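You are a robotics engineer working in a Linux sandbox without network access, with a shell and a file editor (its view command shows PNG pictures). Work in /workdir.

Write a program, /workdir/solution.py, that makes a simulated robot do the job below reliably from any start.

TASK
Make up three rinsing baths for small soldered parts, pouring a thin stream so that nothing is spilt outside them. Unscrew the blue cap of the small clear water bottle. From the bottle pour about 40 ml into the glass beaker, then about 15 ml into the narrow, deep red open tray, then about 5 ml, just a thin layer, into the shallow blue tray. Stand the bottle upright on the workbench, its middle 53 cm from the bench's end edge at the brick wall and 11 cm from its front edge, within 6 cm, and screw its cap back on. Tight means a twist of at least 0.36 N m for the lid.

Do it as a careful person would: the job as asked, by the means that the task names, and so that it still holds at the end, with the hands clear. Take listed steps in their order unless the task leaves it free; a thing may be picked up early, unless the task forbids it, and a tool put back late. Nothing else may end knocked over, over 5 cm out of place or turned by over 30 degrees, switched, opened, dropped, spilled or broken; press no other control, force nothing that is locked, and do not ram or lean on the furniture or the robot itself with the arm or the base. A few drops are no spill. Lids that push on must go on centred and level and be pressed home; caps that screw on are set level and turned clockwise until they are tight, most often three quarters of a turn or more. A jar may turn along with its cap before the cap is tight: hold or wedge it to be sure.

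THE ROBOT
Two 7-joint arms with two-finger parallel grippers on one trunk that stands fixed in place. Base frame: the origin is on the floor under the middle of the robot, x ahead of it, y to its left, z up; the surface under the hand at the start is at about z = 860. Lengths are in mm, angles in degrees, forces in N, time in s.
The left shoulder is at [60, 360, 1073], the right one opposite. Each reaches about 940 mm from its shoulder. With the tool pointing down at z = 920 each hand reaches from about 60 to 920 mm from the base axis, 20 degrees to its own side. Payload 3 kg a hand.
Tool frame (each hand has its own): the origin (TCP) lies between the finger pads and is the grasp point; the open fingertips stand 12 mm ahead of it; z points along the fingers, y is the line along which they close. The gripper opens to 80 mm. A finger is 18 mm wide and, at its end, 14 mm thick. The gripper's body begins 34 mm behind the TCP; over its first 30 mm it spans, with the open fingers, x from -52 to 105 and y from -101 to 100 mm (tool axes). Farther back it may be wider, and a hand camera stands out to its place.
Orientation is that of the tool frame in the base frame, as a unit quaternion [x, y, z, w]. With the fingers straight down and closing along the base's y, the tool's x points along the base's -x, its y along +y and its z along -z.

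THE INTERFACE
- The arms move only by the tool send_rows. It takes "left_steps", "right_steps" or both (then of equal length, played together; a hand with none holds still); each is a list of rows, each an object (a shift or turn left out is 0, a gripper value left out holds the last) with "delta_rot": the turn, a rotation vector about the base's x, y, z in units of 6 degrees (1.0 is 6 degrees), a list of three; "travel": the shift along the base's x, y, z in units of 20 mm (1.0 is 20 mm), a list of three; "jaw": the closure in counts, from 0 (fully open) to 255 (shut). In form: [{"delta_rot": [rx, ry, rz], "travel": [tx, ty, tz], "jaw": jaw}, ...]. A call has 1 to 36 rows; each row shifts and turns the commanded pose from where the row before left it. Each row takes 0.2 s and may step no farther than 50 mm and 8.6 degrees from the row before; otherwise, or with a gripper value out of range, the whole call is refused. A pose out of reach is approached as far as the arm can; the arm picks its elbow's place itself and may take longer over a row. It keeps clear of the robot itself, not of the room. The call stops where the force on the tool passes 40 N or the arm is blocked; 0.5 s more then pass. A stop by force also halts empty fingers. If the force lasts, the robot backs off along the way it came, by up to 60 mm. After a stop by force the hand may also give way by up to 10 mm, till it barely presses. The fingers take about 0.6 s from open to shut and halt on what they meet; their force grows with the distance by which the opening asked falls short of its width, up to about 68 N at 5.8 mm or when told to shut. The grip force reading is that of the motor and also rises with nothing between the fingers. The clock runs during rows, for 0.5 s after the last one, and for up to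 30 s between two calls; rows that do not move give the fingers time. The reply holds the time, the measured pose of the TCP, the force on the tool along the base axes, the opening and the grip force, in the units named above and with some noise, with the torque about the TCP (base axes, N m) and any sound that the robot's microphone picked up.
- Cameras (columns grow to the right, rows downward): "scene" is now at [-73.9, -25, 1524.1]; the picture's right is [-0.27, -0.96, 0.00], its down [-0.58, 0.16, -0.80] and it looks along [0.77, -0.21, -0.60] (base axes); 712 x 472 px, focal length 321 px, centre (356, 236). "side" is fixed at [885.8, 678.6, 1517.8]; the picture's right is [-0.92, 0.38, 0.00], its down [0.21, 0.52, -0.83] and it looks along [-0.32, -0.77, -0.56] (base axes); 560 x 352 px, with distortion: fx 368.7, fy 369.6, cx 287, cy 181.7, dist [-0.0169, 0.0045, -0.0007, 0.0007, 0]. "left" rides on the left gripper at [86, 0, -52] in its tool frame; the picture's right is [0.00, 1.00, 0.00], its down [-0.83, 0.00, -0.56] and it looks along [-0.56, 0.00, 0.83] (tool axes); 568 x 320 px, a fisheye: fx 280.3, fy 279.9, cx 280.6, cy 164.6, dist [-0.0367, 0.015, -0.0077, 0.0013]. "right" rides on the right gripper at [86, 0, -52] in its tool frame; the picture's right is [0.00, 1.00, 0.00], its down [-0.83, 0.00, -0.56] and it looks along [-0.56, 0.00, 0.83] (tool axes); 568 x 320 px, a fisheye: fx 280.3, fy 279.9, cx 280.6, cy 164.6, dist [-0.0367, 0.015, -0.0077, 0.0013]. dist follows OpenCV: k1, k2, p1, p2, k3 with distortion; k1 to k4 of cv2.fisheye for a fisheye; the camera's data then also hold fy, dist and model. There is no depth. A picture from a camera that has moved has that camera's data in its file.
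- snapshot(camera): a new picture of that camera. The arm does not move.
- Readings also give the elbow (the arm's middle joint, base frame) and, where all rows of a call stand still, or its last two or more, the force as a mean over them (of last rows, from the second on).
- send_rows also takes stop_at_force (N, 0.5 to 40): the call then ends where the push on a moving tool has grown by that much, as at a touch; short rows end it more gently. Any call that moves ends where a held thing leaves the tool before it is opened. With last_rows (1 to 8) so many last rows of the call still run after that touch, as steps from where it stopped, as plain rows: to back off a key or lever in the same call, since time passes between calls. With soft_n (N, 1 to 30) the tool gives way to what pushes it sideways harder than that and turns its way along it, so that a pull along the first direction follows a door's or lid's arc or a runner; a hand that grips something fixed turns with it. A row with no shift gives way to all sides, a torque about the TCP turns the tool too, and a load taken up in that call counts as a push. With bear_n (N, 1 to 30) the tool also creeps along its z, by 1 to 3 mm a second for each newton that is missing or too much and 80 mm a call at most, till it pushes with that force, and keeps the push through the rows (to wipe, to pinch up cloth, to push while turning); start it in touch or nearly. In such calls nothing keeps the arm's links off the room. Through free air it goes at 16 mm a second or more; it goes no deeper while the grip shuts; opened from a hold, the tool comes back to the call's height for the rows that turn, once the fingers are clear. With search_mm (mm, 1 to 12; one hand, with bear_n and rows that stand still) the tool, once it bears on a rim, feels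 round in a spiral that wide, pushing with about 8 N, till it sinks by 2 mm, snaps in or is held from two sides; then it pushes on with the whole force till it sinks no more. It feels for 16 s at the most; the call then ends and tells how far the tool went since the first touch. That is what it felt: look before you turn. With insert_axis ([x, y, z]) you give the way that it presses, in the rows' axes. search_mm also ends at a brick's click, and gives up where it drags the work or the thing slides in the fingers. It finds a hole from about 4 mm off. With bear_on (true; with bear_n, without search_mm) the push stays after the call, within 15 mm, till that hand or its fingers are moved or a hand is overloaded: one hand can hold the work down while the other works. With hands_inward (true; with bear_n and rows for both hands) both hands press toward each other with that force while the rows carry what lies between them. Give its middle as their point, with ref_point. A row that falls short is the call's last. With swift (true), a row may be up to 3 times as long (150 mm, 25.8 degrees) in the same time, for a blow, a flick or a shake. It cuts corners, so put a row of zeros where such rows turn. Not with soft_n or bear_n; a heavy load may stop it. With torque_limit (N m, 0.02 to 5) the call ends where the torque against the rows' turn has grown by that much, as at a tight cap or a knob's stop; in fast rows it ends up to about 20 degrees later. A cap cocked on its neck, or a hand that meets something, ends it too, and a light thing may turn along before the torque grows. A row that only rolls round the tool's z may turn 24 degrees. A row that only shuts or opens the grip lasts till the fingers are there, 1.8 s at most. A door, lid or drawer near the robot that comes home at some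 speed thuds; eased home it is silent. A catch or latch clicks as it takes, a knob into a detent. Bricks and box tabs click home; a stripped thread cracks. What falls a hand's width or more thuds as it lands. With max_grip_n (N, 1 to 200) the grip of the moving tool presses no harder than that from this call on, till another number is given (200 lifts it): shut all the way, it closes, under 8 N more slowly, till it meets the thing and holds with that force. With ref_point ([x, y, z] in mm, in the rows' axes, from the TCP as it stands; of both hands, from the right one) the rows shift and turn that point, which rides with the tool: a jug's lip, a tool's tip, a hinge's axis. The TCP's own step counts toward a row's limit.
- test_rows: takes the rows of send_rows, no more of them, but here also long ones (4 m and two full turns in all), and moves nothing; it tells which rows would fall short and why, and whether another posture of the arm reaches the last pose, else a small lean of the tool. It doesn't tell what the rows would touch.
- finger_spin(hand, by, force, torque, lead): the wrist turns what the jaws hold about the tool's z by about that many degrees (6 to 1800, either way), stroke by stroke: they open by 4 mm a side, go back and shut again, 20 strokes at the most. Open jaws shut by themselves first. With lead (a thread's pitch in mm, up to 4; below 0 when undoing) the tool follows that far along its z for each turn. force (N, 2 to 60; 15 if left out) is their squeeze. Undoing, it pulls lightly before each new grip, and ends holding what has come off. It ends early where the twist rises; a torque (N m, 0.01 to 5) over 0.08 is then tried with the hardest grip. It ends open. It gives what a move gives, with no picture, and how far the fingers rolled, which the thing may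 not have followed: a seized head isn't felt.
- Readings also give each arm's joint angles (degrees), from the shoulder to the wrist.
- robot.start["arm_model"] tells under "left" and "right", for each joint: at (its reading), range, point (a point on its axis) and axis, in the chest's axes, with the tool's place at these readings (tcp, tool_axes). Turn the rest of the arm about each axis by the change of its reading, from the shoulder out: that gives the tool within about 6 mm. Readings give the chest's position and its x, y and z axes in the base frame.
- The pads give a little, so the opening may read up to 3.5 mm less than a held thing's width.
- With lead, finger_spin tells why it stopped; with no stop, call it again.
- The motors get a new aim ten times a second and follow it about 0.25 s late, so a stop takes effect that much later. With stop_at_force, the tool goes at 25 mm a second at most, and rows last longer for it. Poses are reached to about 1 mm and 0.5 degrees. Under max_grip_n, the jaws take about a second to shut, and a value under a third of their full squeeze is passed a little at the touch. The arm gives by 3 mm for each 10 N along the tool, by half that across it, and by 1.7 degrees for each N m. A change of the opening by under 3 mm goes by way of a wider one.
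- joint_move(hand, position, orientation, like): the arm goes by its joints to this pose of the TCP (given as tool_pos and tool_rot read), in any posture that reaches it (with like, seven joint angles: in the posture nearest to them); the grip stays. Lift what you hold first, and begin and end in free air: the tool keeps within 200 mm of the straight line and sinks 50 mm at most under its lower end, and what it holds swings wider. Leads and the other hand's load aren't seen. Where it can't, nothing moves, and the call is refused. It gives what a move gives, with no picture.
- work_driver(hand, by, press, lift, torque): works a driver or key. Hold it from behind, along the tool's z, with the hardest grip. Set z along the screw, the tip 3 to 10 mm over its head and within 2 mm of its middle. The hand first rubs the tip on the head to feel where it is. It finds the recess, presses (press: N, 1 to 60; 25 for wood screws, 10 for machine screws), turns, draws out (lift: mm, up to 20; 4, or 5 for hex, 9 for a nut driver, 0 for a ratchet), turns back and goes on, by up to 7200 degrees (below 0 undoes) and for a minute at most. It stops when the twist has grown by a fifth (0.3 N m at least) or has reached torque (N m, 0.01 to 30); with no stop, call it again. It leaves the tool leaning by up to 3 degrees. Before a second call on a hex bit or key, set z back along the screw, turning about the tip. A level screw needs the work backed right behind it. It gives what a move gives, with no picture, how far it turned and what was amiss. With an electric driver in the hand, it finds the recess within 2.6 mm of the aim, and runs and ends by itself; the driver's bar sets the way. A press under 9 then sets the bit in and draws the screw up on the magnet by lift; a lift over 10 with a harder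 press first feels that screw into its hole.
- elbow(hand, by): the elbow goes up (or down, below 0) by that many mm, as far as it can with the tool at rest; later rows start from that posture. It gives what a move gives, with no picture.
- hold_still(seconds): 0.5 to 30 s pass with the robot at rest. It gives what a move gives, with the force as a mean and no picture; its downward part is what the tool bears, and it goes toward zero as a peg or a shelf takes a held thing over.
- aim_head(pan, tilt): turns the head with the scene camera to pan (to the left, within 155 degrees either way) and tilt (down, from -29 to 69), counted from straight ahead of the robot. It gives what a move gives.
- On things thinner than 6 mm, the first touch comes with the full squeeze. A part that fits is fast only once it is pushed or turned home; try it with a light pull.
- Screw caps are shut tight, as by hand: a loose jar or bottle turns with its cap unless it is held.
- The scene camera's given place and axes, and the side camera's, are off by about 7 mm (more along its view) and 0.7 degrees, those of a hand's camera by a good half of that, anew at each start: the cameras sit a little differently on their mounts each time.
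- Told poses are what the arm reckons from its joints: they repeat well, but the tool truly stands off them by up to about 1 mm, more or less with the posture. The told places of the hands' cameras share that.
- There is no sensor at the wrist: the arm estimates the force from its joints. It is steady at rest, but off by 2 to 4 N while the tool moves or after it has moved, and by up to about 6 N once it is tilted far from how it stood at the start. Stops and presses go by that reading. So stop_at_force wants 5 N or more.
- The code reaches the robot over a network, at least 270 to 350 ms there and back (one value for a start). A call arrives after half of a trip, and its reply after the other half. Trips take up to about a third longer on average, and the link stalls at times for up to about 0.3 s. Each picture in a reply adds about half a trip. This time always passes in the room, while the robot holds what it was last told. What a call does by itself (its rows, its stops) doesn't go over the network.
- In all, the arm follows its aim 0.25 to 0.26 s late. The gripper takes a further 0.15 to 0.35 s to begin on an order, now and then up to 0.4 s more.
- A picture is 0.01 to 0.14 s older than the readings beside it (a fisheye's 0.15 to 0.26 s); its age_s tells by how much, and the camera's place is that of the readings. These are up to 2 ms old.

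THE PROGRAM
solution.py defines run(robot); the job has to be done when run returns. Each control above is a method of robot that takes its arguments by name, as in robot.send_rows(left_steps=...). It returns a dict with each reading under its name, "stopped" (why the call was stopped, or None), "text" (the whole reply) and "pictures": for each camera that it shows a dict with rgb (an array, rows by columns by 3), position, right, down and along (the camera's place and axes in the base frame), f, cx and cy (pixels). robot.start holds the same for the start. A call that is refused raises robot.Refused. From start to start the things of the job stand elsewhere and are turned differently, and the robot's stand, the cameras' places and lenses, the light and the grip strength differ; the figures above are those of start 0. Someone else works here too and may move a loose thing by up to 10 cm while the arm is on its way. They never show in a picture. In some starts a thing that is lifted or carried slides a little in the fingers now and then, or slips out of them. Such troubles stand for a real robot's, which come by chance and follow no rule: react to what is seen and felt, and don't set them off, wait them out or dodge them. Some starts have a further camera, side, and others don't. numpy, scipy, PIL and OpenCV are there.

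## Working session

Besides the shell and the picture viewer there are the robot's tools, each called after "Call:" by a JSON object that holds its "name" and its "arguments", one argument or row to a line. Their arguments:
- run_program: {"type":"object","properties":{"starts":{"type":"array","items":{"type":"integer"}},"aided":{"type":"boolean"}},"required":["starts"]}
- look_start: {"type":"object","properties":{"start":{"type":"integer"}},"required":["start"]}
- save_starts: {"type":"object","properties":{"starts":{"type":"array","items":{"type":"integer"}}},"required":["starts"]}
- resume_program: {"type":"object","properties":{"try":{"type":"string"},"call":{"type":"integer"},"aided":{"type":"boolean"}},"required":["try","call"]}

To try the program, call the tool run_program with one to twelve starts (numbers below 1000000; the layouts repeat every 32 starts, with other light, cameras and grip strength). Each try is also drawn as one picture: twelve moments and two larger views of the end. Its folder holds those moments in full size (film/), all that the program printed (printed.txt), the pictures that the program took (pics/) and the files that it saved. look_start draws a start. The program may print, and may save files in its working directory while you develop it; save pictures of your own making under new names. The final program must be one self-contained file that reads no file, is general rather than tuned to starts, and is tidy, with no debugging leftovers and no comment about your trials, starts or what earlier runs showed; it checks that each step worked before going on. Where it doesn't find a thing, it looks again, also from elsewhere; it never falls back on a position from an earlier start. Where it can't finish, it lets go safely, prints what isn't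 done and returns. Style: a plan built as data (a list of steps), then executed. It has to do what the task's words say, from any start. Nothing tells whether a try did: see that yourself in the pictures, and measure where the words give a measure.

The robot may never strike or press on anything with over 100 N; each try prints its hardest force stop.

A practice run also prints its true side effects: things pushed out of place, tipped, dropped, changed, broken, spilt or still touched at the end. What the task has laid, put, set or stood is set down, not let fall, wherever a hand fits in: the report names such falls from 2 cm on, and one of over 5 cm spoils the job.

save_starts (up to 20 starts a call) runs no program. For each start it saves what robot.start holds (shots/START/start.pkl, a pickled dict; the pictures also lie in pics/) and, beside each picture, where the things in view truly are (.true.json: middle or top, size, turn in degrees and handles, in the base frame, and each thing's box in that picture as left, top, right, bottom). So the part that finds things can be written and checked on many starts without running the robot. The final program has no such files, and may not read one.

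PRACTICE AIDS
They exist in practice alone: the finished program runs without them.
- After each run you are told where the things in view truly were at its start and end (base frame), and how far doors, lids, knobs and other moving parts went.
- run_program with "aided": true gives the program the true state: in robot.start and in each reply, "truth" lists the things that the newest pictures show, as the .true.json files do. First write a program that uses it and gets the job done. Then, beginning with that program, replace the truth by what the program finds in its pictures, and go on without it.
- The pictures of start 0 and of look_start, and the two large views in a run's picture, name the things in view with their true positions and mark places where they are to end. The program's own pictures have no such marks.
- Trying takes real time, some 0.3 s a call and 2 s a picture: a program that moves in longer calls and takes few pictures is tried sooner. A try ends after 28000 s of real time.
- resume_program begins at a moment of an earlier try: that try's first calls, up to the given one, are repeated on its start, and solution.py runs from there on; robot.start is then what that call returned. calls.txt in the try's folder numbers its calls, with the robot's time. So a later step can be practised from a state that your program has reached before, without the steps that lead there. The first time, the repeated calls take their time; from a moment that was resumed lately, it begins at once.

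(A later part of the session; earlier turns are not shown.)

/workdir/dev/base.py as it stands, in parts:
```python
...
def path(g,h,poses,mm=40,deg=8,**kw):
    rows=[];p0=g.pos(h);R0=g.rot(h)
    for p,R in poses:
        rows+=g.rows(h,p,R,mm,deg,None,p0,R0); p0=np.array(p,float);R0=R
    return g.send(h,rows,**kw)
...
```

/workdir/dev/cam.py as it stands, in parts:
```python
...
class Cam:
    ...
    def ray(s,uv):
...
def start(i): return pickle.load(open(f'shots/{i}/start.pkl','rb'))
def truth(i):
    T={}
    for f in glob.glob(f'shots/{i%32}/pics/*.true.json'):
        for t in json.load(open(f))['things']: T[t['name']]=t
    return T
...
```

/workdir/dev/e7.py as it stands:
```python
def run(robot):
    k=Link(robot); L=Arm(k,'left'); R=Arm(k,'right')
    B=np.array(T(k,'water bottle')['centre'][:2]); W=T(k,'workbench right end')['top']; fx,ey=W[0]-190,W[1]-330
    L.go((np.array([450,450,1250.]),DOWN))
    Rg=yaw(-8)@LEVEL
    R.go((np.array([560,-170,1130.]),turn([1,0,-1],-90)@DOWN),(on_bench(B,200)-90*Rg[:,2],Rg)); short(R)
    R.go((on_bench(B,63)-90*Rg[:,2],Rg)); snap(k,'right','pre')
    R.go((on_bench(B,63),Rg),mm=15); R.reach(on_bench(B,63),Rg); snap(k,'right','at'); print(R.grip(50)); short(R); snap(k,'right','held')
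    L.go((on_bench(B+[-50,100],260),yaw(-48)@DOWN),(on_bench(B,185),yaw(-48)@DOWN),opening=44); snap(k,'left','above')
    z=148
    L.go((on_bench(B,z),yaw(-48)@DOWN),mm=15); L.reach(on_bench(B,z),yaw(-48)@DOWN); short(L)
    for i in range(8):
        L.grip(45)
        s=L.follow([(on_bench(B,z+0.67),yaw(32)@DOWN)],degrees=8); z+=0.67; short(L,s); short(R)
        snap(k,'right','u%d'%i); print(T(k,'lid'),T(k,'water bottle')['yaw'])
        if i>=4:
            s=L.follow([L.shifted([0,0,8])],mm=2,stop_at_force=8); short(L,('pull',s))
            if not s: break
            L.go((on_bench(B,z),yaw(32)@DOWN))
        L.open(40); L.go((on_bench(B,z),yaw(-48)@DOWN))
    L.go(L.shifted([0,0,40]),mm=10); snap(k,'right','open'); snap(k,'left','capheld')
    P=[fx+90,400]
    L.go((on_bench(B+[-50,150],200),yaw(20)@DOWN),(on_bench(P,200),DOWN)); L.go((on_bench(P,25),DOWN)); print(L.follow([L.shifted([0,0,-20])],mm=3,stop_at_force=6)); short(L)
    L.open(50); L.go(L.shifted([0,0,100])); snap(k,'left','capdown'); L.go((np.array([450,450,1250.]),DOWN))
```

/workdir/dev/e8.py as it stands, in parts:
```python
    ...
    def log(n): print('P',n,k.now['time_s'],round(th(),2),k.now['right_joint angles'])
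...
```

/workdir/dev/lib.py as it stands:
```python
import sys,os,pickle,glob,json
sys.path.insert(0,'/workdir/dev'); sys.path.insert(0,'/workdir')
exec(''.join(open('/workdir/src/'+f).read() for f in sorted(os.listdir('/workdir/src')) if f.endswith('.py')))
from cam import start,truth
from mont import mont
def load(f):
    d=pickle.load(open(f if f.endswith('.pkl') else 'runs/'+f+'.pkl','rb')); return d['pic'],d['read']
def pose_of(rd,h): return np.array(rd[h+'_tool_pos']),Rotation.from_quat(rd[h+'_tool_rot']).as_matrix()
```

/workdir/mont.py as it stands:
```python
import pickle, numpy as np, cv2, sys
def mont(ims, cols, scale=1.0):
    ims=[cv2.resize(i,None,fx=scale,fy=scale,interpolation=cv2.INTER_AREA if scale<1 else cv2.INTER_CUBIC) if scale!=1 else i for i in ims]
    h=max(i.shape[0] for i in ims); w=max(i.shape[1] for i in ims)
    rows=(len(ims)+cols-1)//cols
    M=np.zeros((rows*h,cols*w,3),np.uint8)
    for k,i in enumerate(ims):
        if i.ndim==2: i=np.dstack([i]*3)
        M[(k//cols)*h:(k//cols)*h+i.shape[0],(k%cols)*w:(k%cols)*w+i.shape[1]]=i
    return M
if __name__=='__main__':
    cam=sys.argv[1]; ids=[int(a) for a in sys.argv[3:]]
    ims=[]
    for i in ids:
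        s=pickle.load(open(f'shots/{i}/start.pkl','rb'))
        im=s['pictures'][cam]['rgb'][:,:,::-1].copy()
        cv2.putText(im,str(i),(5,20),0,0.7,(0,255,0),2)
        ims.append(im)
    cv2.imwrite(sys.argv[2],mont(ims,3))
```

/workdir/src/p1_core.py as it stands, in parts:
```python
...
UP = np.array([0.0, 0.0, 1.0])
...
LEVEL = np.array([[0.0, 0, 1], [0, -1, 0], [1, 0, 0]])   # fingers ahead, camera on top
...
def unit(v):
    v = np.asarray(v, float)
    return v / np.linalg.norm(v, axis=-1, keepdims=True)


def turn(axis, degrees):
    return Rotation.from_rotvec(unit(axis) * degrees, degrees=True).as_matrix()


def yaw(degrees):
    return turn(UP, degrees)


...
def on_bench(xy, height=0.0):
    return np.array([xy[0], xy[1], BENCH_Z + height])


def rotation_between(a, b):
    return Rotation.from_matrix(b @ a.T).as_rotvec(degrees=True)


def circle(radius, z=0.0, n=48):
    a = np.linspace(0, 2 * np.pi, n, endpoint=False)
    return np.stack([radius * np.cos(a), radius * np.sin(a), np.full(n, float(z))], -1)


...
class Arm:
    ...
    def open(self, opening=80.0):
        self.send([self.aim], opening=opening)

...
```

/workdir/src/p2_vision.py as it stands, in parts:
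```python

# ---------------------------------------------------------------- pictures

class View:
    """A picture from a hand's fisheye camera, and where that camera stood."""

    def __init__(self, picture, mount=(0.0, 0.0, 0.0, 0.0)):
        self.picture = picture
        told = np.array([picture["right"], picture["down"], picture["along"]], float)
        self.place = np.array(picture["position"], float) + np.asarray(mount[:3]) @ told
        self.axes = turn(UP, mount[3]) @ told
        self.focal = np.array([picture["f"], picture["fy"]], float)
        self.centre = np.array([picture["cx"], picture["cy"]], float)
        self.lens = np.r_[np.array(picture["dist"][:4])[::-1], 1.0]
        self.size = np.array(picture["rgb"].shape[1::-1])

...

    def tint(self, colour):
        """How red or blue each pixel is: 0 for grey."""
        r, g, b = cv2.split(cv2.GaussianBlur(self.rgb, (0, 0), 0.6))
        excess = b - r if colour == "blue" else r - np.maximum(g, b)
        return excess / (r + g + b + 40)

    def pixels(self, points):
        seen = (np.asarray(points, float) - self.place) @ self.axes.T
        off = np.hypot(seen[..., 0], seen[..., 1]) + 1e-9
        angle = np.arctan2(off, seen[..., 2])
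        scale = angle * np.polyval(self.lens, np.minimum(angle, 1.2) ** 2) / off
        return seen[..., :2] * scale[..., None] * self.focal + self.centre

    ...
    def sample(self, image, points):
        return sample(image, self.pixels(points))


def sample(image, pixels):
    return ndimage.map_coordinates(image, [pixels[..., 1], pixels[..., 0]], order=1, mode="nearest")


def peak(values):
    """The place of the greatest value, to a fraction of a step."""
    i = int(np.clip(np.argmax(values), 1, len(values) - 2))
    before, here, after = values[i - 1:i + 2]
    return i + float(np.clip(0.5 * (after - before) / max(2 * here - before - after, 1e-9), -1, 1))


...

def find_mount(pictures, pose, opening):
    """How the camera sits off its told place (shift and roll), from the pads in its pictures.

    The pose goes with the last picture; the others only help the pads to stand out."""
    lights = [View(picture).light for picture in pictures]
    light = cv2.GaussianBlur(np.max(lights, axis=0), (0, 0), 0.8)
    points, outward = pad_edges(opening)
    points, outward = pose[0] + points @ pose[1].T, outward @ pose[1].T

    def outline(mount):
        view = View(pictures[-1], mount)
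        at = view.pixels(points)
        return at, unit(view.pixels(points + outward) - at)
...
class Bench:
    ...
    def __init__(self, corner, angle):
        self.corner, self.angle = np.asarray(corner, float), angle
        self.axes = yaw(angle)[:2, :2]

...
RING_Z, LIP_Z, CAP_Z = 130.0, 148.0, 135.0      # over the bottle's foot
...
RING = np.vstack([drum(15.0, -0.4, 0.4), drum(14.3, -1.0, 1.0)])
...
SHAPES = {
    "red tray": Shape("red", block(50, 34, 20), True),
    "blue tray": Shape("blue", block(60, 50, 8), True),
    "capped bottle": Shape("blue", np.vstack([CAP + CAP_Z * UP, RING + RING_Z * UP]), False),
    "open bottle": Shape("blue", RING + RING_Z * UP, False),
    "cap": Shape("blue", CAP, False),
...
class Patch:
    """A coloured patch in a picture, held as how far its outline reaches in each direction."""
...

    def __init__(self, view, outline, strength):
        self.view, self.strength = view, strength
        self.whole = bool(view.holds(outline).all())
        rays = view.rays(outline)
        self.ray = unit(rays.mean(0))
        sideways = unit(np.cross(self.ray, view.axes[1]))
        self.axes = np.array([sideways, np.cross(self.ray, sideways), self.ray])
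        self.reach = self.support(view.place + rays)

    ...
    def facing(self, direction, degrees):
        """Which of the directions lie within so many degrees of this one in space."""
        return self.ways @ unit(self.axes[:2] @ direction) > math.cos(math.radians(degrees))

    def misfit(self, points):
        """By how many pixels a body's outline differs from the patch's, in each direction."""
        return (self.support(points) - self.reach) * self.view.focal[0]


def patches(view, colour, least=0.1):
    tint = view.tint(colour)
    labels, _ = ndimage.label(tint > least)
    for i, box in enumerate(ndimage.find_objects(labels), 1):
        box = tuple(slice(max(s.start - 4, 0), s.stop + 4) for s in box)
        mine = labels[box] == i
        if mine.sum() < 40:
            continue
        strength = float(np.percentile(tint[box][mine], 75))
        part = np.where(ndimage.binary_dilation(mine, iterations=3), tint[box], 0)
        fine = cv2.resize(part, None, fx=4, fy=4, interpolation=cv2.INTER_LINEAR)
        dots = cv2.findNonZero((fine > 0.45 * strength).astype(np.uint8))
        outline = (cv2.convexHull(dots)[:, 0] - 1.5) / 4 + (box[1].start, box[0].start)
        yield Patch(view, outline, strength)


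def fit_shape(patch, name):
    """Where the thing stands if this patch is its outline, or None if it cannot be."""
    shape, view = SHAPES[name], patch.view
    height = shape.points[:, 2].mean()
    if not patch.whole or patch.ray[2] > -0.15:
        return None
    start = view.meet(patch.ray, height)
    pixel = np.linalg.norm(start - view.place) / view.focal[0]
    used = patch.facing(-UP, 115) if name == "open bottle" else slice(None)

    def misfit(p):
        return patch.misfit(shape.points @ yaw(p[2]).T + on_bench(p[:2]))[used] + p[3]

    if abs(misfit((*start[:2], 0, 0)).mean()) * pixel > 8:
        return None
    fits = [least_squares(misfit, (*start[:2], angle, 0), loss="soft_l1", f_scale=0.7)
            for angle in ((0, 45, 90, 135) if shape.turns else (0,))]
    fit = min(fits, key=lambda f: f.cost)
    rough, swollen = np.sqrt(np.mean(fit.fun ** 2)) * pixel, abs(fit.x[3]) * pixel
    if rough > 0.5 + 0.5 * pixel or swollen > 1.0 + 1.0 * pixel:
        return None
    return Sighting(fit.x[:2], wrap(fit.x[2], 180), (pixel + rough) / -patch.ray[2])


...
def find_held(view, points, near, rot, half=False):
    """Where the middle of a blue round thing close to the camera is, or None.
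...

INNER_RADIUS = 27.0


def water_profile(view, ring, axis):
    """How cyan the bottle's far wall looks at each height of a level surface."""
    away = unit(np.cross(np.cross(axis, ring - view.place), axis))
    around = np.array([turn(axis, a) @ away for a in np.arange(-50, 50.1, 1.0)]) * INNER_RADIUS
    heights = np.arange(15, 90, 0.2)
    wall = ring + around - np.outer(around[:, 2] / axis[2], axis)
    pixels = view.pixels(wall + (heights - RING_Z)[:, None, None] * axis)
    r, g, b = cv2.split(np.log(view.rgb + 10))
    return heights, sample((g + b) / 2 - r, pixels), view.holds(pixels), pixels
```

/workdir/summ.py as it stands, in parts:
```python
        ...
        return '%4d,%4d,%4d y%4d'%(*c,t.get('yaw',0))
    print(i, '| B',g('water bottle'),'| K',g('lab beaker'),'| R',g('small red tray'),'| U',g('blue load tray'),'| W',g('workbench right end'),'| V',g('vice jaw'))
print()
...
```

View /workdir/v/a.png

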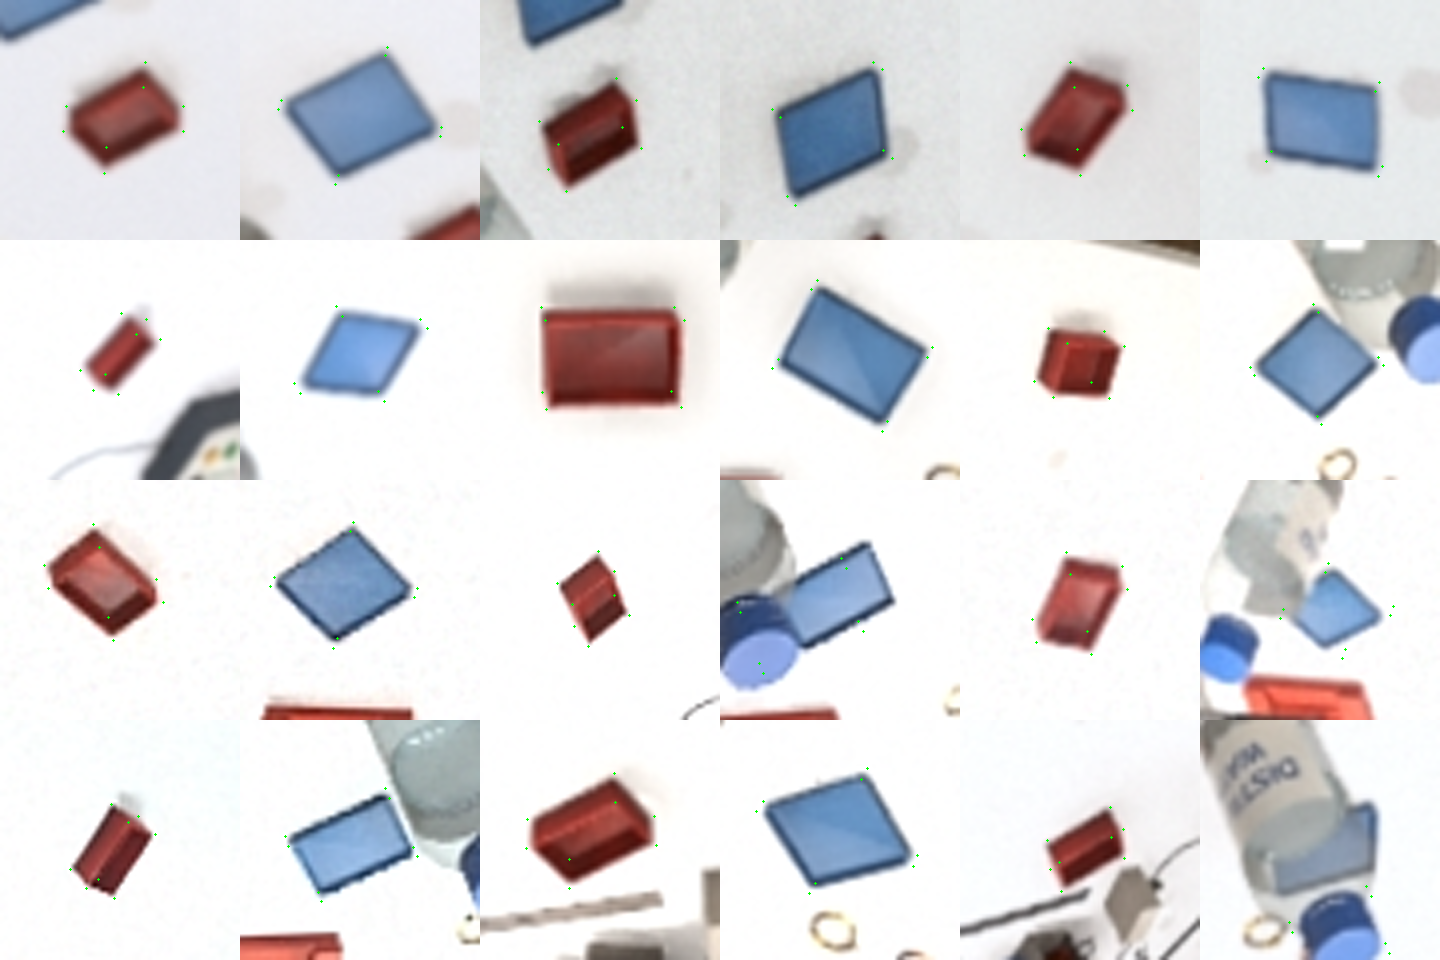

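```bash
cd /workdir && python - <<'E'
s=open('src/p2_vision.py').read()
a=s.index('    def tint(self'); b=s.index('    def pixels(self')
s=s[:a]+s[b:]
a=s.index('def patches('); b=s.index('def fit_shape')
s=s[:a]+'''def excess(rgb, colour):
    """By how much red or blue outweighs the other colours."""
    r, g, b = np.moveaxis(rgb, -1, 0)
    return b - r if colour == "blue" else r - np.maximum(g, b)


def patches(view, colour, least=0.09):
    rgb = cv2.GaussianBlur(view.rgb, (0, 0), 0.6)
    labels, _ = ndimage.label(excess(rgb, colour) / (rgb.sum(-1) + 40) > least)
    for i, box in enumerate(ndimage.find_objects(labels), 1):
        box = tuple(slice(max(s.start - 4, 0), s.stop + 4) for s in box)
        mine = labels[box] == i
        if mine.sum() < 40:
            continue
        amount = excess(rgb[box] ** GAMMA, colour)
        full = ndimage.maximum_filter(np.where(mine, amount, 0), 7)
        share = np.where(ndimage.binary_dilation(mine, iterations=GROW), amount / (full + 1e-9), 0)
        fine = cv2.resize(share, None, fx=4, fy=4, interpolation=cv2.INTER_LINEAR)
        dots = cv2.findNonZero((fine > 0.5).astype(np.uint8))
        yield Patch(view, (cv2.convexHull(dots)[:, 0] - 1.5) / 4 + (box[1].start, box[0].start))


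'''+s[b:]
s=s.replace('def __init__(self, view, outline, strength):\n        self.view, self.strength = view, strength','def __init__(self, view, outline):\n        self.view = view')
open('src/p2_vision.py','w').write(s)
E
cat > t1.py <<'E'
exec(open('dev/lib.py').read())
N={'red tray':'small red tray','blue tray':'blue load tray','capped bottle':'water bottle'}
S=[(start(i),truth(i)) for i in range(0,40,2)]
for GAMMA,GROW in ((1,3),(1.6,3),(2.2,3)):
  R={n:[] for n in N}
  for s,T in S:
    for h in ('left','right'):
      v=View(s['pictures'][h])
      for n,tn in N.items():
        c=np.array(T[tn]['centre']); c[2]=860+SHAPES[n].points[:,2].mean()
        P=min(patches(v,SHAPES[n].colour),key=lambda p:-p.ray@unit(c-v.place))
        f=lambda p:P.misfit(SHAPES[n].points@yaw(p[2]).T+on_bench(p[:2]))+p[3]
        fit=min([least_squares(f,(*c[:2],T[tn]['yaw']+a,0)) for a in (0,90)],key=lambda f:f.cost)
        R[n].append((np.sqrt(np.mean(fit.fun**2)),fit.x[3]))
  for n in N: print(GAMMA,n,np.round(np.percentile(R[n],[10,25,50,75,90],axis=0).T,2).tolist())
# ring in hand
for GAMMA,GROW in ((1,3),(1.6,3),(2.2,3)):
  for f in ('013_start20/g0b_1','013_start20/g1a_1','013_start20/v1','013_start20/p1_1','012_start20/held','012_start20/open'):
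    pic,rd=load(f); v=View(pic); p,Rt=pose_of(rd,'right')
    r=find_held(v,RING,p+Rt@[67,0,0],Rt@LEVEL.T,half=True)
    print(GAMMA,f,None if r is None else np.round((r-p)@Rt,2))
E
python t1.py
```

```text
1 red tray [[0.27, 0.3, 0.35, 0.45, 0.48], [-1.92, -1.73, -1.52, -1.31, -1.16]]
1 blue tray [[0.37, 0.45, 0.54, 0.63, 1.11], [-2.46, -2.19, -1.71, -1.38, -0.59]]
1 capped bottle [[0.15, 0.18, 0.23, 0.38, 0.73], [-1.25, -0.96, -0.72, -0.46, 0.12]]
1.6 red tray [[0.3, 0.34, 0.41, 0.51, 0.55], [-1.58, -1.24, -1.08, -0.94, -0.67]]
1.6 blue tray [[0.45, 0.56, 0.72, 0.89, 1.17], [-2.2, -1.96, -1.38, -0.33, 0.39]]
1.6 capped bottle [[0.21, 0.26, 0.37, 0.49, 0.88], [-0.74, -0.47, -0.16, 0.17, 0.68]]
2.2 red tray [[0.31, 0.34, 0.4, 0.48, 0.55], [-1.33, -0.86, -0.61, -0.14, -0.0]]
2.2 blue tray [[0.39, 0.55, 0.67, 0.92, 1.13], [-1.62, -0.96, -0.45, 0.42, 0.89]]
2.2 capped bottle [[0.23, 0.29, 0.39, 0.49, 0.85], [-0.14, 0.07, 0.44, 0.69, 1.54]]
1 013_start20/g0b_1 [69.64 -0.49  4.75]
1 013_start20/g1a_1 [69.46 -0.63  4.74]
1 013_start20/v1 [68.44 -1.3   4.62]
1 013_start20/p1_1 [68.43 -1.18  4.76]
1 012_start20/held [68.75 -0.97  4.59]
1 012_start20/open [68.86 -1.05  5.2 ]
1.6 013_start20/g0b_1 [69.47 -0.46  5.  ]
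1.6 013_start20/g1a_1 [69.3  -0.62  4.98]
1.6 013_start20/v1 [68.61 -1.27  4.11]
1.6 013_start20/p1_1 [68.59 -1.08  4.14]
1.6 012_start20/held [68.92 -0.93  4.17]
1.6 012_start20/open [68.76 -1.05  5.13]
2.2 013_start20/g0b_1 [69.22 -0.42  5.15]
2.2 013_start20/g1a_1 [69.11 -0.58  5.1 ]
2.2 013_start20/v1 [68.67 -1.23  3.74]
2.2 013_start20/p1_1 [68.67 -1.06  3.8 ]
2.2 012_start20/held [68.91 -0.91  3.86]
2.2 012_start20/open [68.55 -1.05  5.05]
```

```bash
cd /workdir && cat > t1.py <<'E'
exec(open('dev/lib.py').read())
GAMMA,GROW=1,3
ims=[]
for f in ('013_start20/g1a_1','013_start20/v1','013_start20/p1_1','012_start20/open','009_start30/held','007_start0/a1'):
    pic,rd=load(f); v=View(pic); p,Rt=pose_of(rd,'right')
    r=find_held(v,RING,p+Rt@[67,0,0],Rt@LEVEL.T,half=True)
    print(f,None if r is None else np.round((r-p)@Rt,2),np.round((v.place-p)@Rt,2),np.round(v.axes@Rt,3).tolist())
    im=cv2.resize(pic['rgb'][50:155,190:375,::-1],None,fx=4.5,fy=4.5,interpolation=cv2.INTER_CUBIC)
    if r is not None:
      for q in v.pixels(r+RING@(Rt@LEVEL.T).T): cv2.circle(im,(int((q[0]-190+.5)*4.5),int((q[1]-50+.5)*4.5)),1,(0,255,0),-1)
    ims.append(im)
cv2.imwrite('v/a.png',mont(ims,2))
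E
python t1.py
```

```text
013_start20/g1a_1 [69.46 -0.63  4.74] [ 86.68  -0.09 -51.94] [[-0.0, 1.0, 0.002], [-0.828, 0.001, -0.561], [-0.561, -0.002, 0.828]]
013_start20/v1 [68.44 -1.3   4.62] [ 86.04  -0.71 -52.06] [[0.003, 1.0, 0.004], [-0.826, 0.004, -0.564], [-0.564, -0.002, 0.826]]
013_start20/p1_1 [68.43 -1.18  4.76] [ 86.09  -0.75 -52.28] [[0.001, 1.0, -0.0], [-0.827, 0.001, -0.562], [-0.562, 0.001, 0.827]]
012_start20/open [68.86 -1.05  5.2 ] [ 86.44  -0.51 -51.95] [[-0.001, 1.0, 0.002], [-0.828, 0.0, -0.561], [-0.561, -0.002, 0.828]]
009_start30/held None [ 86.5   -0.12 -51.17] [[-0.0, 1.0, -0.001], [-0.828, -0.001, -0.561], [-0.561, 0.0, 0.828]]
007_start0/a1 [74.96 -2.87  1.37] [175.28  -1.35 -85.44] [[-0.002, -1.0, 0.006], [0.565, 0.004, 0.825], [-0.825, 0.005, 0.565]]
```

View /workdir/v/a.png

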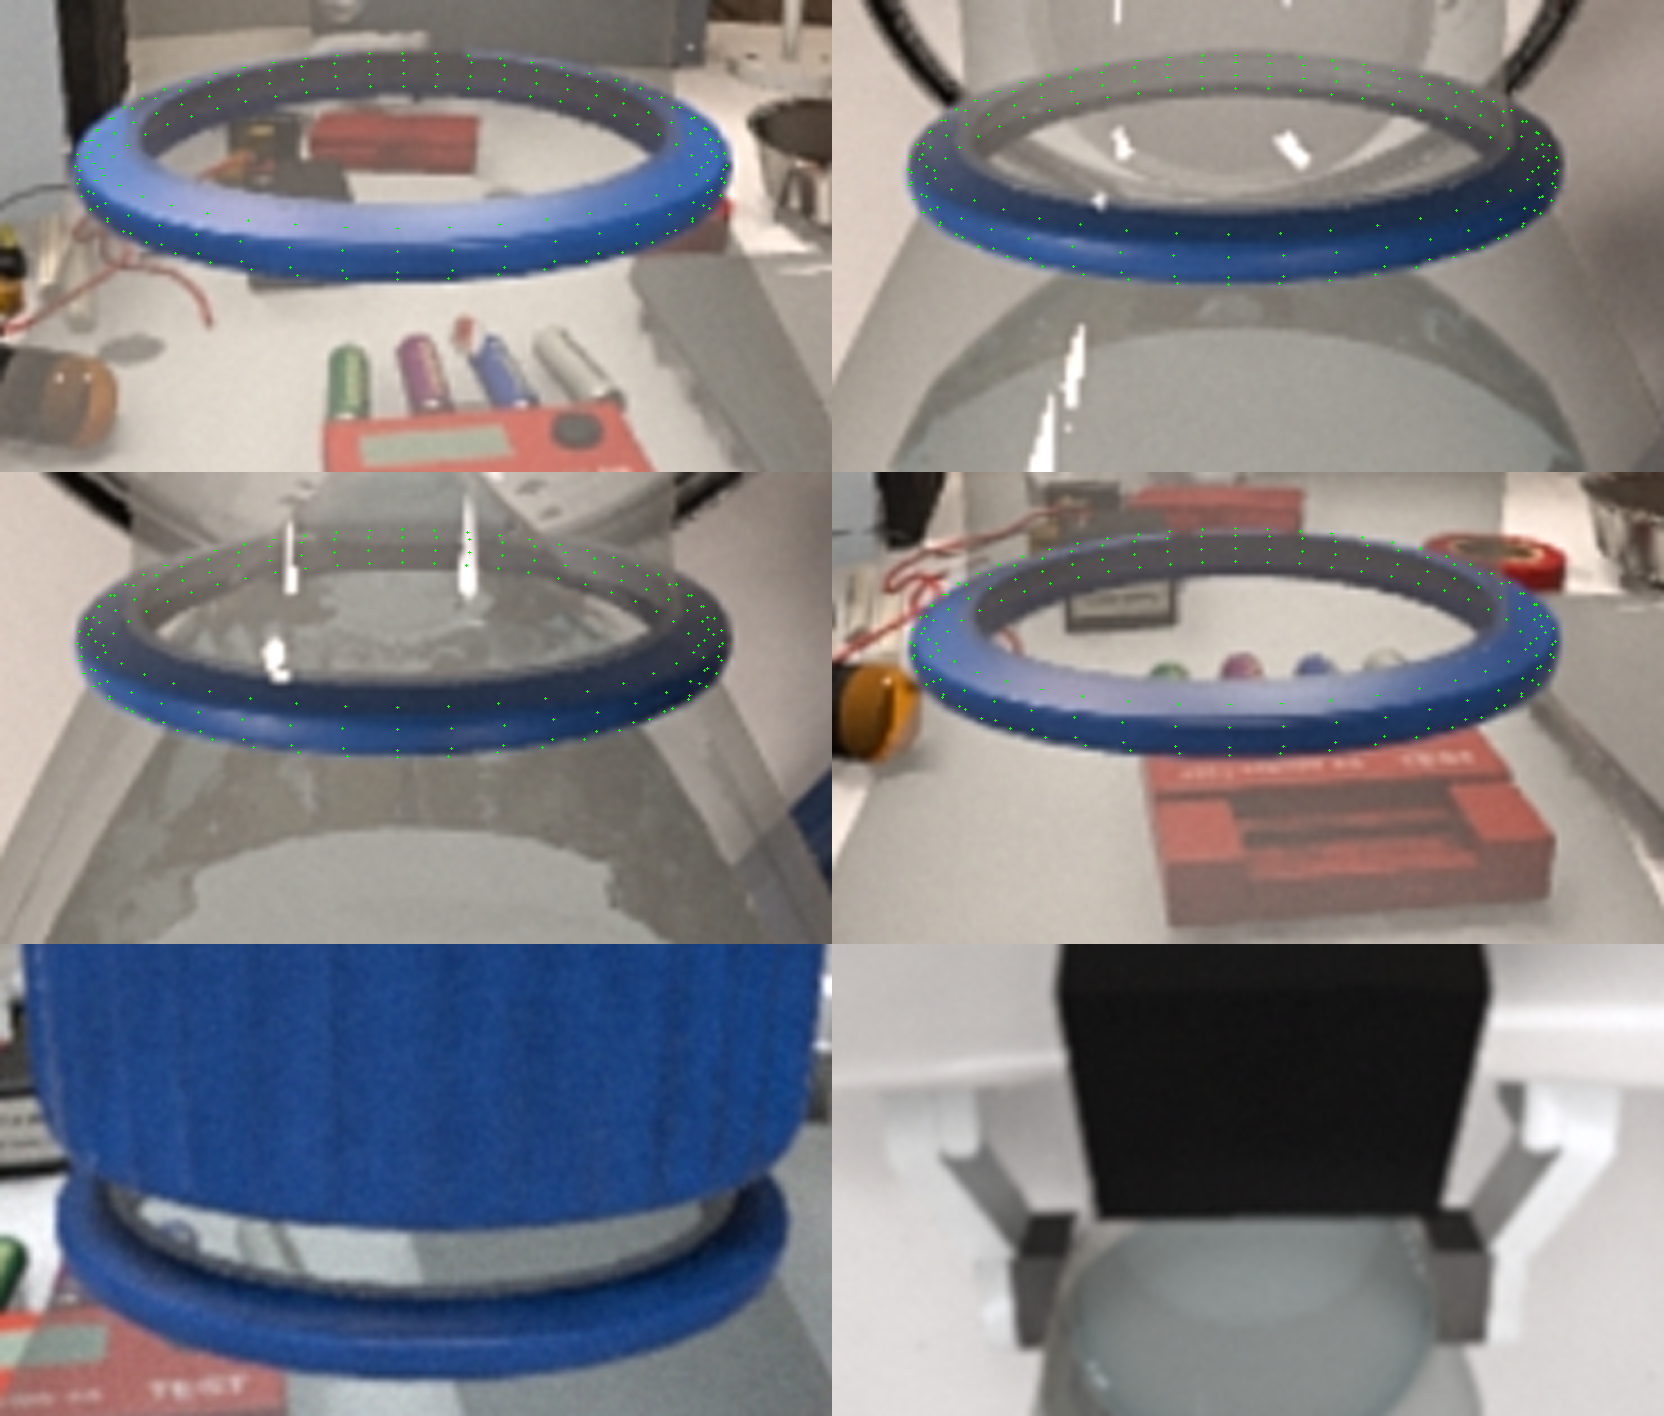

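```bash
cd /workdir && cat > t1.py <<'E'
exec(open('dev/lib.py').read())
fs=sorted(glob.glob('runs/013_start20/*.pkl'),key=os.path.getmtime)
a=math.atan2(0.561,0.828)
C=np.array([[0,1,0],[-math.cos(a),0,-math.sin(a)],[-math.sin(a),0,math.cos(a)]])
for f in fs[:30]:
    pic,rd=load(f); v=View(pic); p,Rt=pose_of(rd,'right')
    print(os.path.basename(f),rd['time_s'],np.round(v.place-(p+Rt@[86.4,0,-52]),2),np.round(rotation_between(Rt,v.axes.T@C),2),p,pic.get('age_s'))
print(pic.keys(), {k:v for k,v in pic.items() if k!='rgb'})
A=[]
for i in range(40):
    s=start(i); v=View(s['pictures']['right']); p,Rt=pose_of(s,'right'); A.append(np.r_[(v.place-p)@Rt,(v.axes@Rt)[2]])
print(np.mean(A,0),np.std(A,0))
E
python t1.py
```

```text
w0.pkl 124.3 [0.26 0.36 0.37] [-0.04 -0.05  0.19] [ 804.2 -213.9  960.5] 0.223
s0.pkl 132.3 [0.42 0.43 0.37] [-0.06  0.19  0.11] [ 885.1 -239.3  940.7] 0.223
g0b_0.pkl 140.6 [ 0.14 -0.05  0.37] [ 0.03 -0.08  0.09] [641.2 -38.9 980.5] 0.223
g0b_1.pkl 145.8 [ 0.04 -0.05  0.37] [ 0.03 -0.08  0.09] [641.2 -38.9 980.5] 0.225
v1.pkl 152.3 [ 0.31  0.73 -0.07] [0.24 0.01 0.21] [ 653.  -342.1  981.4] 0.198
p1_0.pkl 161.5 [0.35 0.64 0.26] [0.03 0.04 0.09] [ 652.5 -340.2  979.8] 0.227
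p1_1.pkl 172.8 [0.35 0.74 0.26] [0.03 0.04 0.08] [ 652.5 -340.3  979.8] 0.212
g1a_0.pkl 187.8 [0.32 0.06 0.42] [0.03 0.15 0.11] [641.7 -39.2 981.3] 0.214
g1a_1.pkl 193.1 [0.07 0.08 0.28] [ 0.02 -0.01  0.11] [641.7 -39.2 981.3] 0.219
w1.pkl 209.6 [-0.01  0.33  0.2 ] [0.06 0.04 0.09] [ 803.3 -214.4  960.8] 0.209
s1.pkl 217.8 [0.43 0.17 0.1 ] [0.08 0.01 0.09] [ 885.5 -240.4  941. ] 0.213
g1b_0.pkl 226.0 [-0.01  0.49  0.02] [0.04 0.12 0.12] [642.7 -38.8 980.3] 0.23
g1b_1.pkl 231.3 [0.09 0.44 0.13] [0.13 0.12 0.04] [642.6 -38.8 980.2] 0.228
v2.pkl 237.9 [0.43 0.89 0.33] [0.06 0.05 0.06] [ 654.7 -342.   980.9] 0.214
p2_0.pkl 247.9 [0.29 0.41 0.43] [0.12 0.04 0.07] [ 653.1 -340.3  981.9] 0.201
p2_1.pkl 259.2 [0.29 0.41 0.43] [0.12 0.04 0.06] [ 653.1 -340.3  981.9] 0.21
g2a_0.pkl 274.5 [0.06 0.82 0.11] [-0.08  0.02  0.14] [642.1 -39.2 980.2] 0.198
g2a_1.pkl 279.7 [0.19 0.66 0.19] [0.01 0.1  0.05] [642.1 -39.1 980.2] 0.21
w2.pkl 296.1 [0.32 0.62 0.1 ] [-0.04  0.05  0.12] [ 804.5 -214.3  961.4] 0.204
s2.pkl 304.1 [-0.07  0.57  0.2 ] [-0.02 -0.1   0.13] [ 885.6 -239.9  940.9] 0.208
g2b_0.pkl 312.3 [0.49 0.55 0.28] [-0.01  0.04  0.05] [641.9 -39.5 979.9] 0.201
g2b_1.pkl 317.6 [0.49 0.55 0.28] [-0.01  0.04  0.05] [641.9 -39.5 979.9] 0.213
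v3.pkl 324.0 [0.28 0.66 0.31] [-0.01 -0.02  0.06] [ 653.8 -342.3  980.8] 0.222
p3_0.pkl 334.3 [0.16 0.59 0.46] [-0.04  0.11  0.05] [ 652.9 -341.1  983.1] 0.223
p3_1.pkl 365.5 [0.23 0.84 0.24] [ 0.01 -0.06  0.16] [ 652.8 -341.3  983.8] 0.202
g3a_0.pkl 380.9 [ 0.14  0.69 -0.01] [-0.05  0.03  0.19] [642.  -39.3 981. ] 0.214
g3a_1.pkl 386.2 [0.14 0.64 0.09] [0.03 0.03 0.11] [642.  -39.3 980.9] 0.229
w3.pkl 402.9 [0.32 0.37 0.28] [-0.1  0.1  0.1] [ 803.9 -214.   961.3] 0.229
s3.pkl 411.1 [-0.01  0.48  0.11] [-0.06 -0.01  0.1 ] [ 884.6 -240.5  940.4] 0.209
g3b_0.pkl 419.4 [0.3  0.29 0.13] [-0.07  0.08  0.14] [642.5 -38.8 979.3] 0.213
dict_keys(['position', 'right', 'down', 'along', 'f', 'cx', 'cy', 'fy', 'dist', 'model', 'age_s', 'rgb']) {'position': array([ 591.5,  -30.7, 1065.9]), 'right': array([-0.1455, -0.9894,  0.003 ]), 'down': array([-0.5574,  0.0795, -0.8265]), 'along': array([ 0.8174, -0.122 , -0.563 ]), 'f': 280.3, 'cx': 280.6, 'cy': 164.6, 'fy': 279.9, 'dist': array([-0.0367,  0.015 , -0.0077,  0.0013]), 'model': 'fisheye', 'age_s': 0.213}
[ 8.62702102e+01  2.10570494e-02 -5.22973846e+01 -5.62457927e-01
 -2.12987477e-04  8.26840023e-01] [4.91311763e-01 5.79004330e-01 1.61474347e-01 8.17041716e-04
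 1.18032201e-03 5.57292212e-04]
```

```bash
cd /workdir && python - <<'E'
s=open('src/p2_vision.py').read()
s=s.replace("amount = excess(rgb[box] ** GAMMA, colour)","amount = excess(rgb[box], colour)").replace("iterations=GROW","iterations=3")
s=s.replace('''    rough, swollen = np.sqrt(np.mean(fit.fun ** 2)) * pixel, abs(fit.x[3]) * pixel
    if rough > 0.5 + 0.5 * pixel or swollen > 1.0 + 1.0 * pixel:''','''    rough, swollen = np.sqrt(np.mean(fit.fun ** 2)) * pixel, abs(fit.x[3] + 1.3) * pixel
    if rough > 0.6 + 0.5 * pixel or swollen > 1.2 + 1.3 * pixel:''')
s=s.replace('''class View:
    """A picture from a hand's fisheye camera, and where that camera stood."""
''','''CAMERA_PLACE = np.array([86.3, 0.0, -52.3])      # in the tool frame
CAMERA_AXES = np.array([[0, 1, 0], [-0.82686, 0, -0.56241], [-0.56241, 0, 0.82686]])


class View:
    """A picture from a hand's fisheye camera, and where that camera and its tool stood."""
''')
s=s.replace('''        self.focal = np.array([picture["f"]''','''        rot = Rotation.from_matrix(told.T @ CAMERA_AXES).as_matrix()
        self.tool = (picture["position"] - rot @ CAMERA_PLACE, rot)
        self.focal = np.array([picture["f"]''')
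s=s.replace('''def find_mount(pictures, pose, opening):
    """How the camera sits off its told place (shift and roll), from the pads in its pictures.

    The pose goes with the last picture; the others only help the pads to stand out."""
''','''def find_mount(pictures, opening=80.0):
    """How the camera sits off its told place (shift and roll), from the pads in its pictures."""
    pose = View(pictures[-1]).tool
''')
open('src/p2_vision.py','w').write(s)
E
cat > t1.py <<'E'
exec(open('dev/lib.py').read())
import matplotlib; matplotlib.use('Agg'); import matplotlib.pyplot as plt
E
python t1.py 2>&1 | tail -1
cat > t1.py <<'E'
exec(open('dev/lib.py').read())
m=find_mount([load('012_start20/pre')[0]]); print(m)
W=dict(zip(range(7),(166,153,135,125,101,97,75)))
ims=[]
for n in ('0b','1a','1b','2a','2b','3a','3b','4a','4b','5a','5b','6a','6b'):
  out=[]
  for j in (0,1):
    pic,rd=load(f'013_start20/g{n}_{j}'); v=View(pic,m); p,Rt=v.tool
    s=View(load('013_start20/s%d'%(int(n[0])-(n[1]=='a')))[0]); axis=Rt@s.tool[1].T@UP
    r=find_held(v,RING,p+Rt@[67,0,0],Rt@LEVEL.T,half=True)
    h,c,ok,px=water_profile(v,r,axis)
    d=-ndimage.gaussian_filter(c,(4,1),order=(1,0))
    sc=np.median(d,axis=1)*ok.all(1); k=peak(sc)
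    out.append('%s %.2f (%.4f)'%(np.round((r-p)@Rt,2),h[0]+0.2*k,sc.max()))
    if j and n[1]=='b':
        im=cv2.remap(pic['rgb'],px[...,0].astype('f4'),px[...,1].astype('f4'),cv2.INTER_CUBIC)[::-1,:,::-1]
        cc=np.repeat(np.clip(128+(c-np.median(c))*1000,0,255).astype('u1')[::-1,:,None],3,2)
        im=cv2.resize(np.hstack([im,cc]),None,fx=2,fy=1.5); y=int((len(h)-1-k+.5)*1.5); im[y,::8]=(0,0,255); ims.append(im)
  print(n,W[int(n[0])],*out)
cv2.imwrite('v/a.png',mont(ims,4))
E
python t1.py
```

```text
ModuleNotFoundError: No module named 'matplotlib'
[ 0.33881822  1.17943065 -0.2710366  -0.3750341 ]
0b 166 [6.82e+01 4.00e-02 3.45e+00] 66.89 (0.0052) [6.821e+01 4.000e-02 3.430e+00] 66.93 (0.0054)
1a 153 [6.816e+01 5.000e-02 3.490e+00] 61.18 (0.0058) [6.818e+01 5.000e-02 3.450e+00] 61.20 (0.0057)
1b 153 [67.61  0.08  3.2 ] 89.00 (0.0062) [67.62  0.08  3.18] 88.93 (0.0064)
2a 135 [67.63  0.08  3.15] 52.45 (0.0051) [67.63  0.08  3.14] 52.52 (0.0051)
2b 135 [67.7   0.16  3.96] 88.97 (0.0065) [67.7   0.17  3.96] 88.97 (0.0065)
3a 125 [67.71  0.15  3.92] 88.98 (0.0066) [67.71  0.16  3.93] 88.99 (0.0063)
3b 125 [68.27  0.36  3.79] 88.98 (0.0055) [68.27  0.36  3.77] 88.95 (0.0057)
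4a 101 [68.25  0.34  3.8 ] 88.98 (0.0069) [68.25  0.34  3.8 ] 88.99 (0.0073)
4b 101 [67.53  0.57  3.69] 88.96 (0.0069) [67.54  0.57  3.69] 88.96 (0.0072)
5a 97 [67.55  0.51  3.71] 88.96 (0.0068) [67.55  0.51  3.71] 88.97 (0.0066)
5b 97 [67.94  0.11  3.63] 88.96 (0.0079) [67.93  0.12  3.63] 88.96 (0.0075)
6a 75 [67.94  0.11  3.66] 30.93 (0.0081) [67.94  0.12  3.65] 30.85 (0.0081)
6b 75 [67.91  0.28  2.56] 31.13 (0.0079) [67.91  0.28  2.55] 31.00 (0.0083)
```

View /workdir/v/a.png

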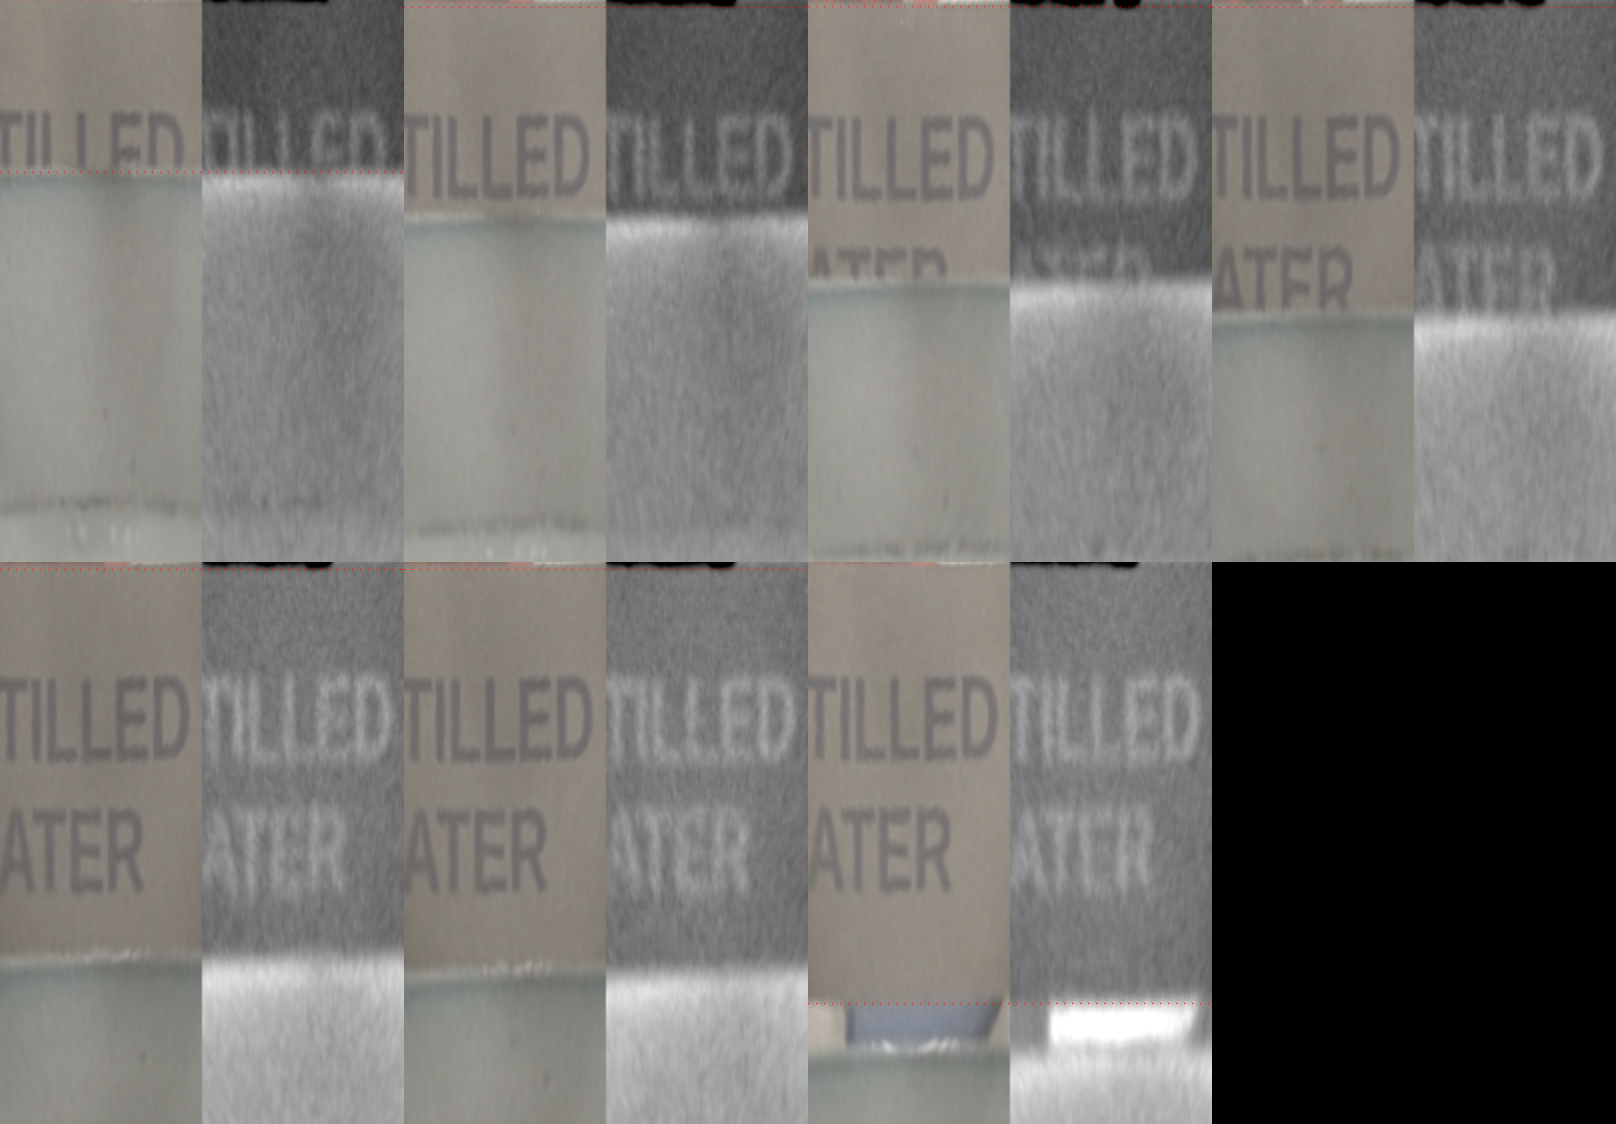

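```bash
cd /workdir && python - <<'E'
s=open('src/p2_vision.py').read()
a=s.index('INNER_RADIUS = 27.0')
s=s[:a]+'''INNER_RADIUS = 27.0


def find_level(view, ring, axis, lowest, highest):
    """How high the water stands in the held bottle, from its greenish edge on the far wall."""
    away = unit(np.cross(np.cross(axis, ring - view.place), axis))
    around = np.array([turn(axis, a) @ away for a in np.arange(-50, 50.1, 1.0)]) * INNER_RADIUS
    wall = ring + around - np.outer(around[:, 2] / axis[2], axis)
    heights = np.arange(lowest - 3, highest + 3, 0.2)
    green = np.log((view.rgb[..., 1] + 10) / (view.rgb[..., 0] + 10))
    green = view.sample(green, wall + (heights - RING_Z)[:, None, None] * axis)
    steps = -ndimage.gaussian_filter(green, (4, 2), order=(1, 0))[15:-15]
    middle = np.sort(steps, axis=1)[:, 15:-25].mean(1)
    if middle.max() < 0.0012 or middle.argmax() in (0, len(middle) - 1):
        return None
    return heights[15] + 0.2 * peak(middle)
'''
open('src/p2_vision.py','w').write(s)
E
cat > t1.py <<'E'
exec(open('dev/lib.py').read())
np.set_printoptions(suppress=True)
m=find_mount([load('012_start20/pre')[0]]); print(m)
W=dict(zip(range(7),(166,153,135,125,101,97,75)))
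D=[]
for n in ('0b','1a','1b','2a','2b','3a','3b','4a','4b','5a','5b','6a','6b'):
  out=[]
  for j in (0,1):
    pic,rd=load(f'013_start20/g{n}_{j}'); v=View(pic,m); p,Rt=v.tool
    s=View(load('013_start20/s%d'%(int(n[0])-(n[1]=='a')))[0]); axis=Rt@s.tool[1].T@UP
    r=find_held(v,RING,p+Rt@[67,0,0],Rt@LEVEL.T,half=True)
    out.append(find_level(v,r,axis,20,82))
  print(n,W[int(n[0])],np.round((r-p)@Rt,2),np.round(out,2)); D.append((W[int(n[0])],out[1]))
D=np.array(D[:-2]); c=np.polyfit(D[:,1],D[:,0],1); print(c,np.round(np.polyval(c,D[:,1])-D[:,0],2), math.sqrt(c[0]*1000/math.pi))
for f,mf in (('009_start30/held','009_start30/pre'),('012_start20/held','012_start20/pre'),('012_start20/open','012_start20/pre')):
    m=find_mount([load(mf)[0]]); v=View(load(f)[0],m); p,Rt=v.tool
    for P in patches(v,'blue',0.16):
        used=P.facing(-UP,80); 
        if np.abs(P.misfit(p+Rt@[67,0,0]+RING)[used]).mean()>60: continue
        fit=least_squares(lambda q:P.misfit(q+RING)[used],p+Rt@[67,0,0]); r=fit.x
        print(f,m.round(2),np.round((r-p)@Rt,2),np.round(r,1),np.abs(fit.fun).mean().round(2),find_level(v,r,UP,20,82))
E
python t1.py
```

```text
[ 0.33881822  1.17943065 -0.2710366  -0.3750341 ]
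0b 166 [68.21  0.04  3.43] [66.94 66.96]
1a 153 [68.18  0.05  3.45] [61.06 61.1 ]
1b 153 [67.62  0.08  3.18] [61.   61.03]
2a 135 [67.63  0.08  3.14] [52.52 52.47]
2b 135 [67.7   0.17  3.96] [52.31 52.31]
3a 125 [67.71  0.16  3.93] [47.69 47.88]
3b 125 [68.27  0.36  3.77] [47.81 47.89]
4a 101 [68.25  0.34  3.8 ] [36.91 37.07]
4b 101 [67.54  0.57  3.69] [36.9  36.88]
5a 97 [67.55  0.51  3.71] [35.08 35.04]
5b 97 [67.93  0.12  3.63] [35.16 35.17]
6a 75 [67.94  0.12  3.65] [31.   30.93]
6b 75 [67.91  0.28  2.55] [31.06 31.14]
[ 2.16555776 21.09590993] [ 0.1   0.42  0.26 -0.28 -0.63 -0.22 -0.2   0.38 -0.05 -0.02  0.25] 26.25487467292712
009_start30/held [-0.57 -3.46  5.57  0.26] [66.54 -0.12  3.28] [699.3 -93.8 990.6] 0.27 67.06025009751319
012_start20/held [ 0.34  1.18 -0.27 -0.38] [72.74  0.13  3.74] [645.7 -39.  996. ] 0.6 61.611902646720395
012_start20/held [ 0.34  1.18 -0.27 -0.38] [67.67  0.25  3.72] [645.7 -39.1 991. ] 0.3 66.70172445774078
012_start20/open [ 0.34  1.18 -0.27 -0.38] [67.6   0.05  4.27] [646.3 -39.1 991. ] 0.39 66.29295918941497
```

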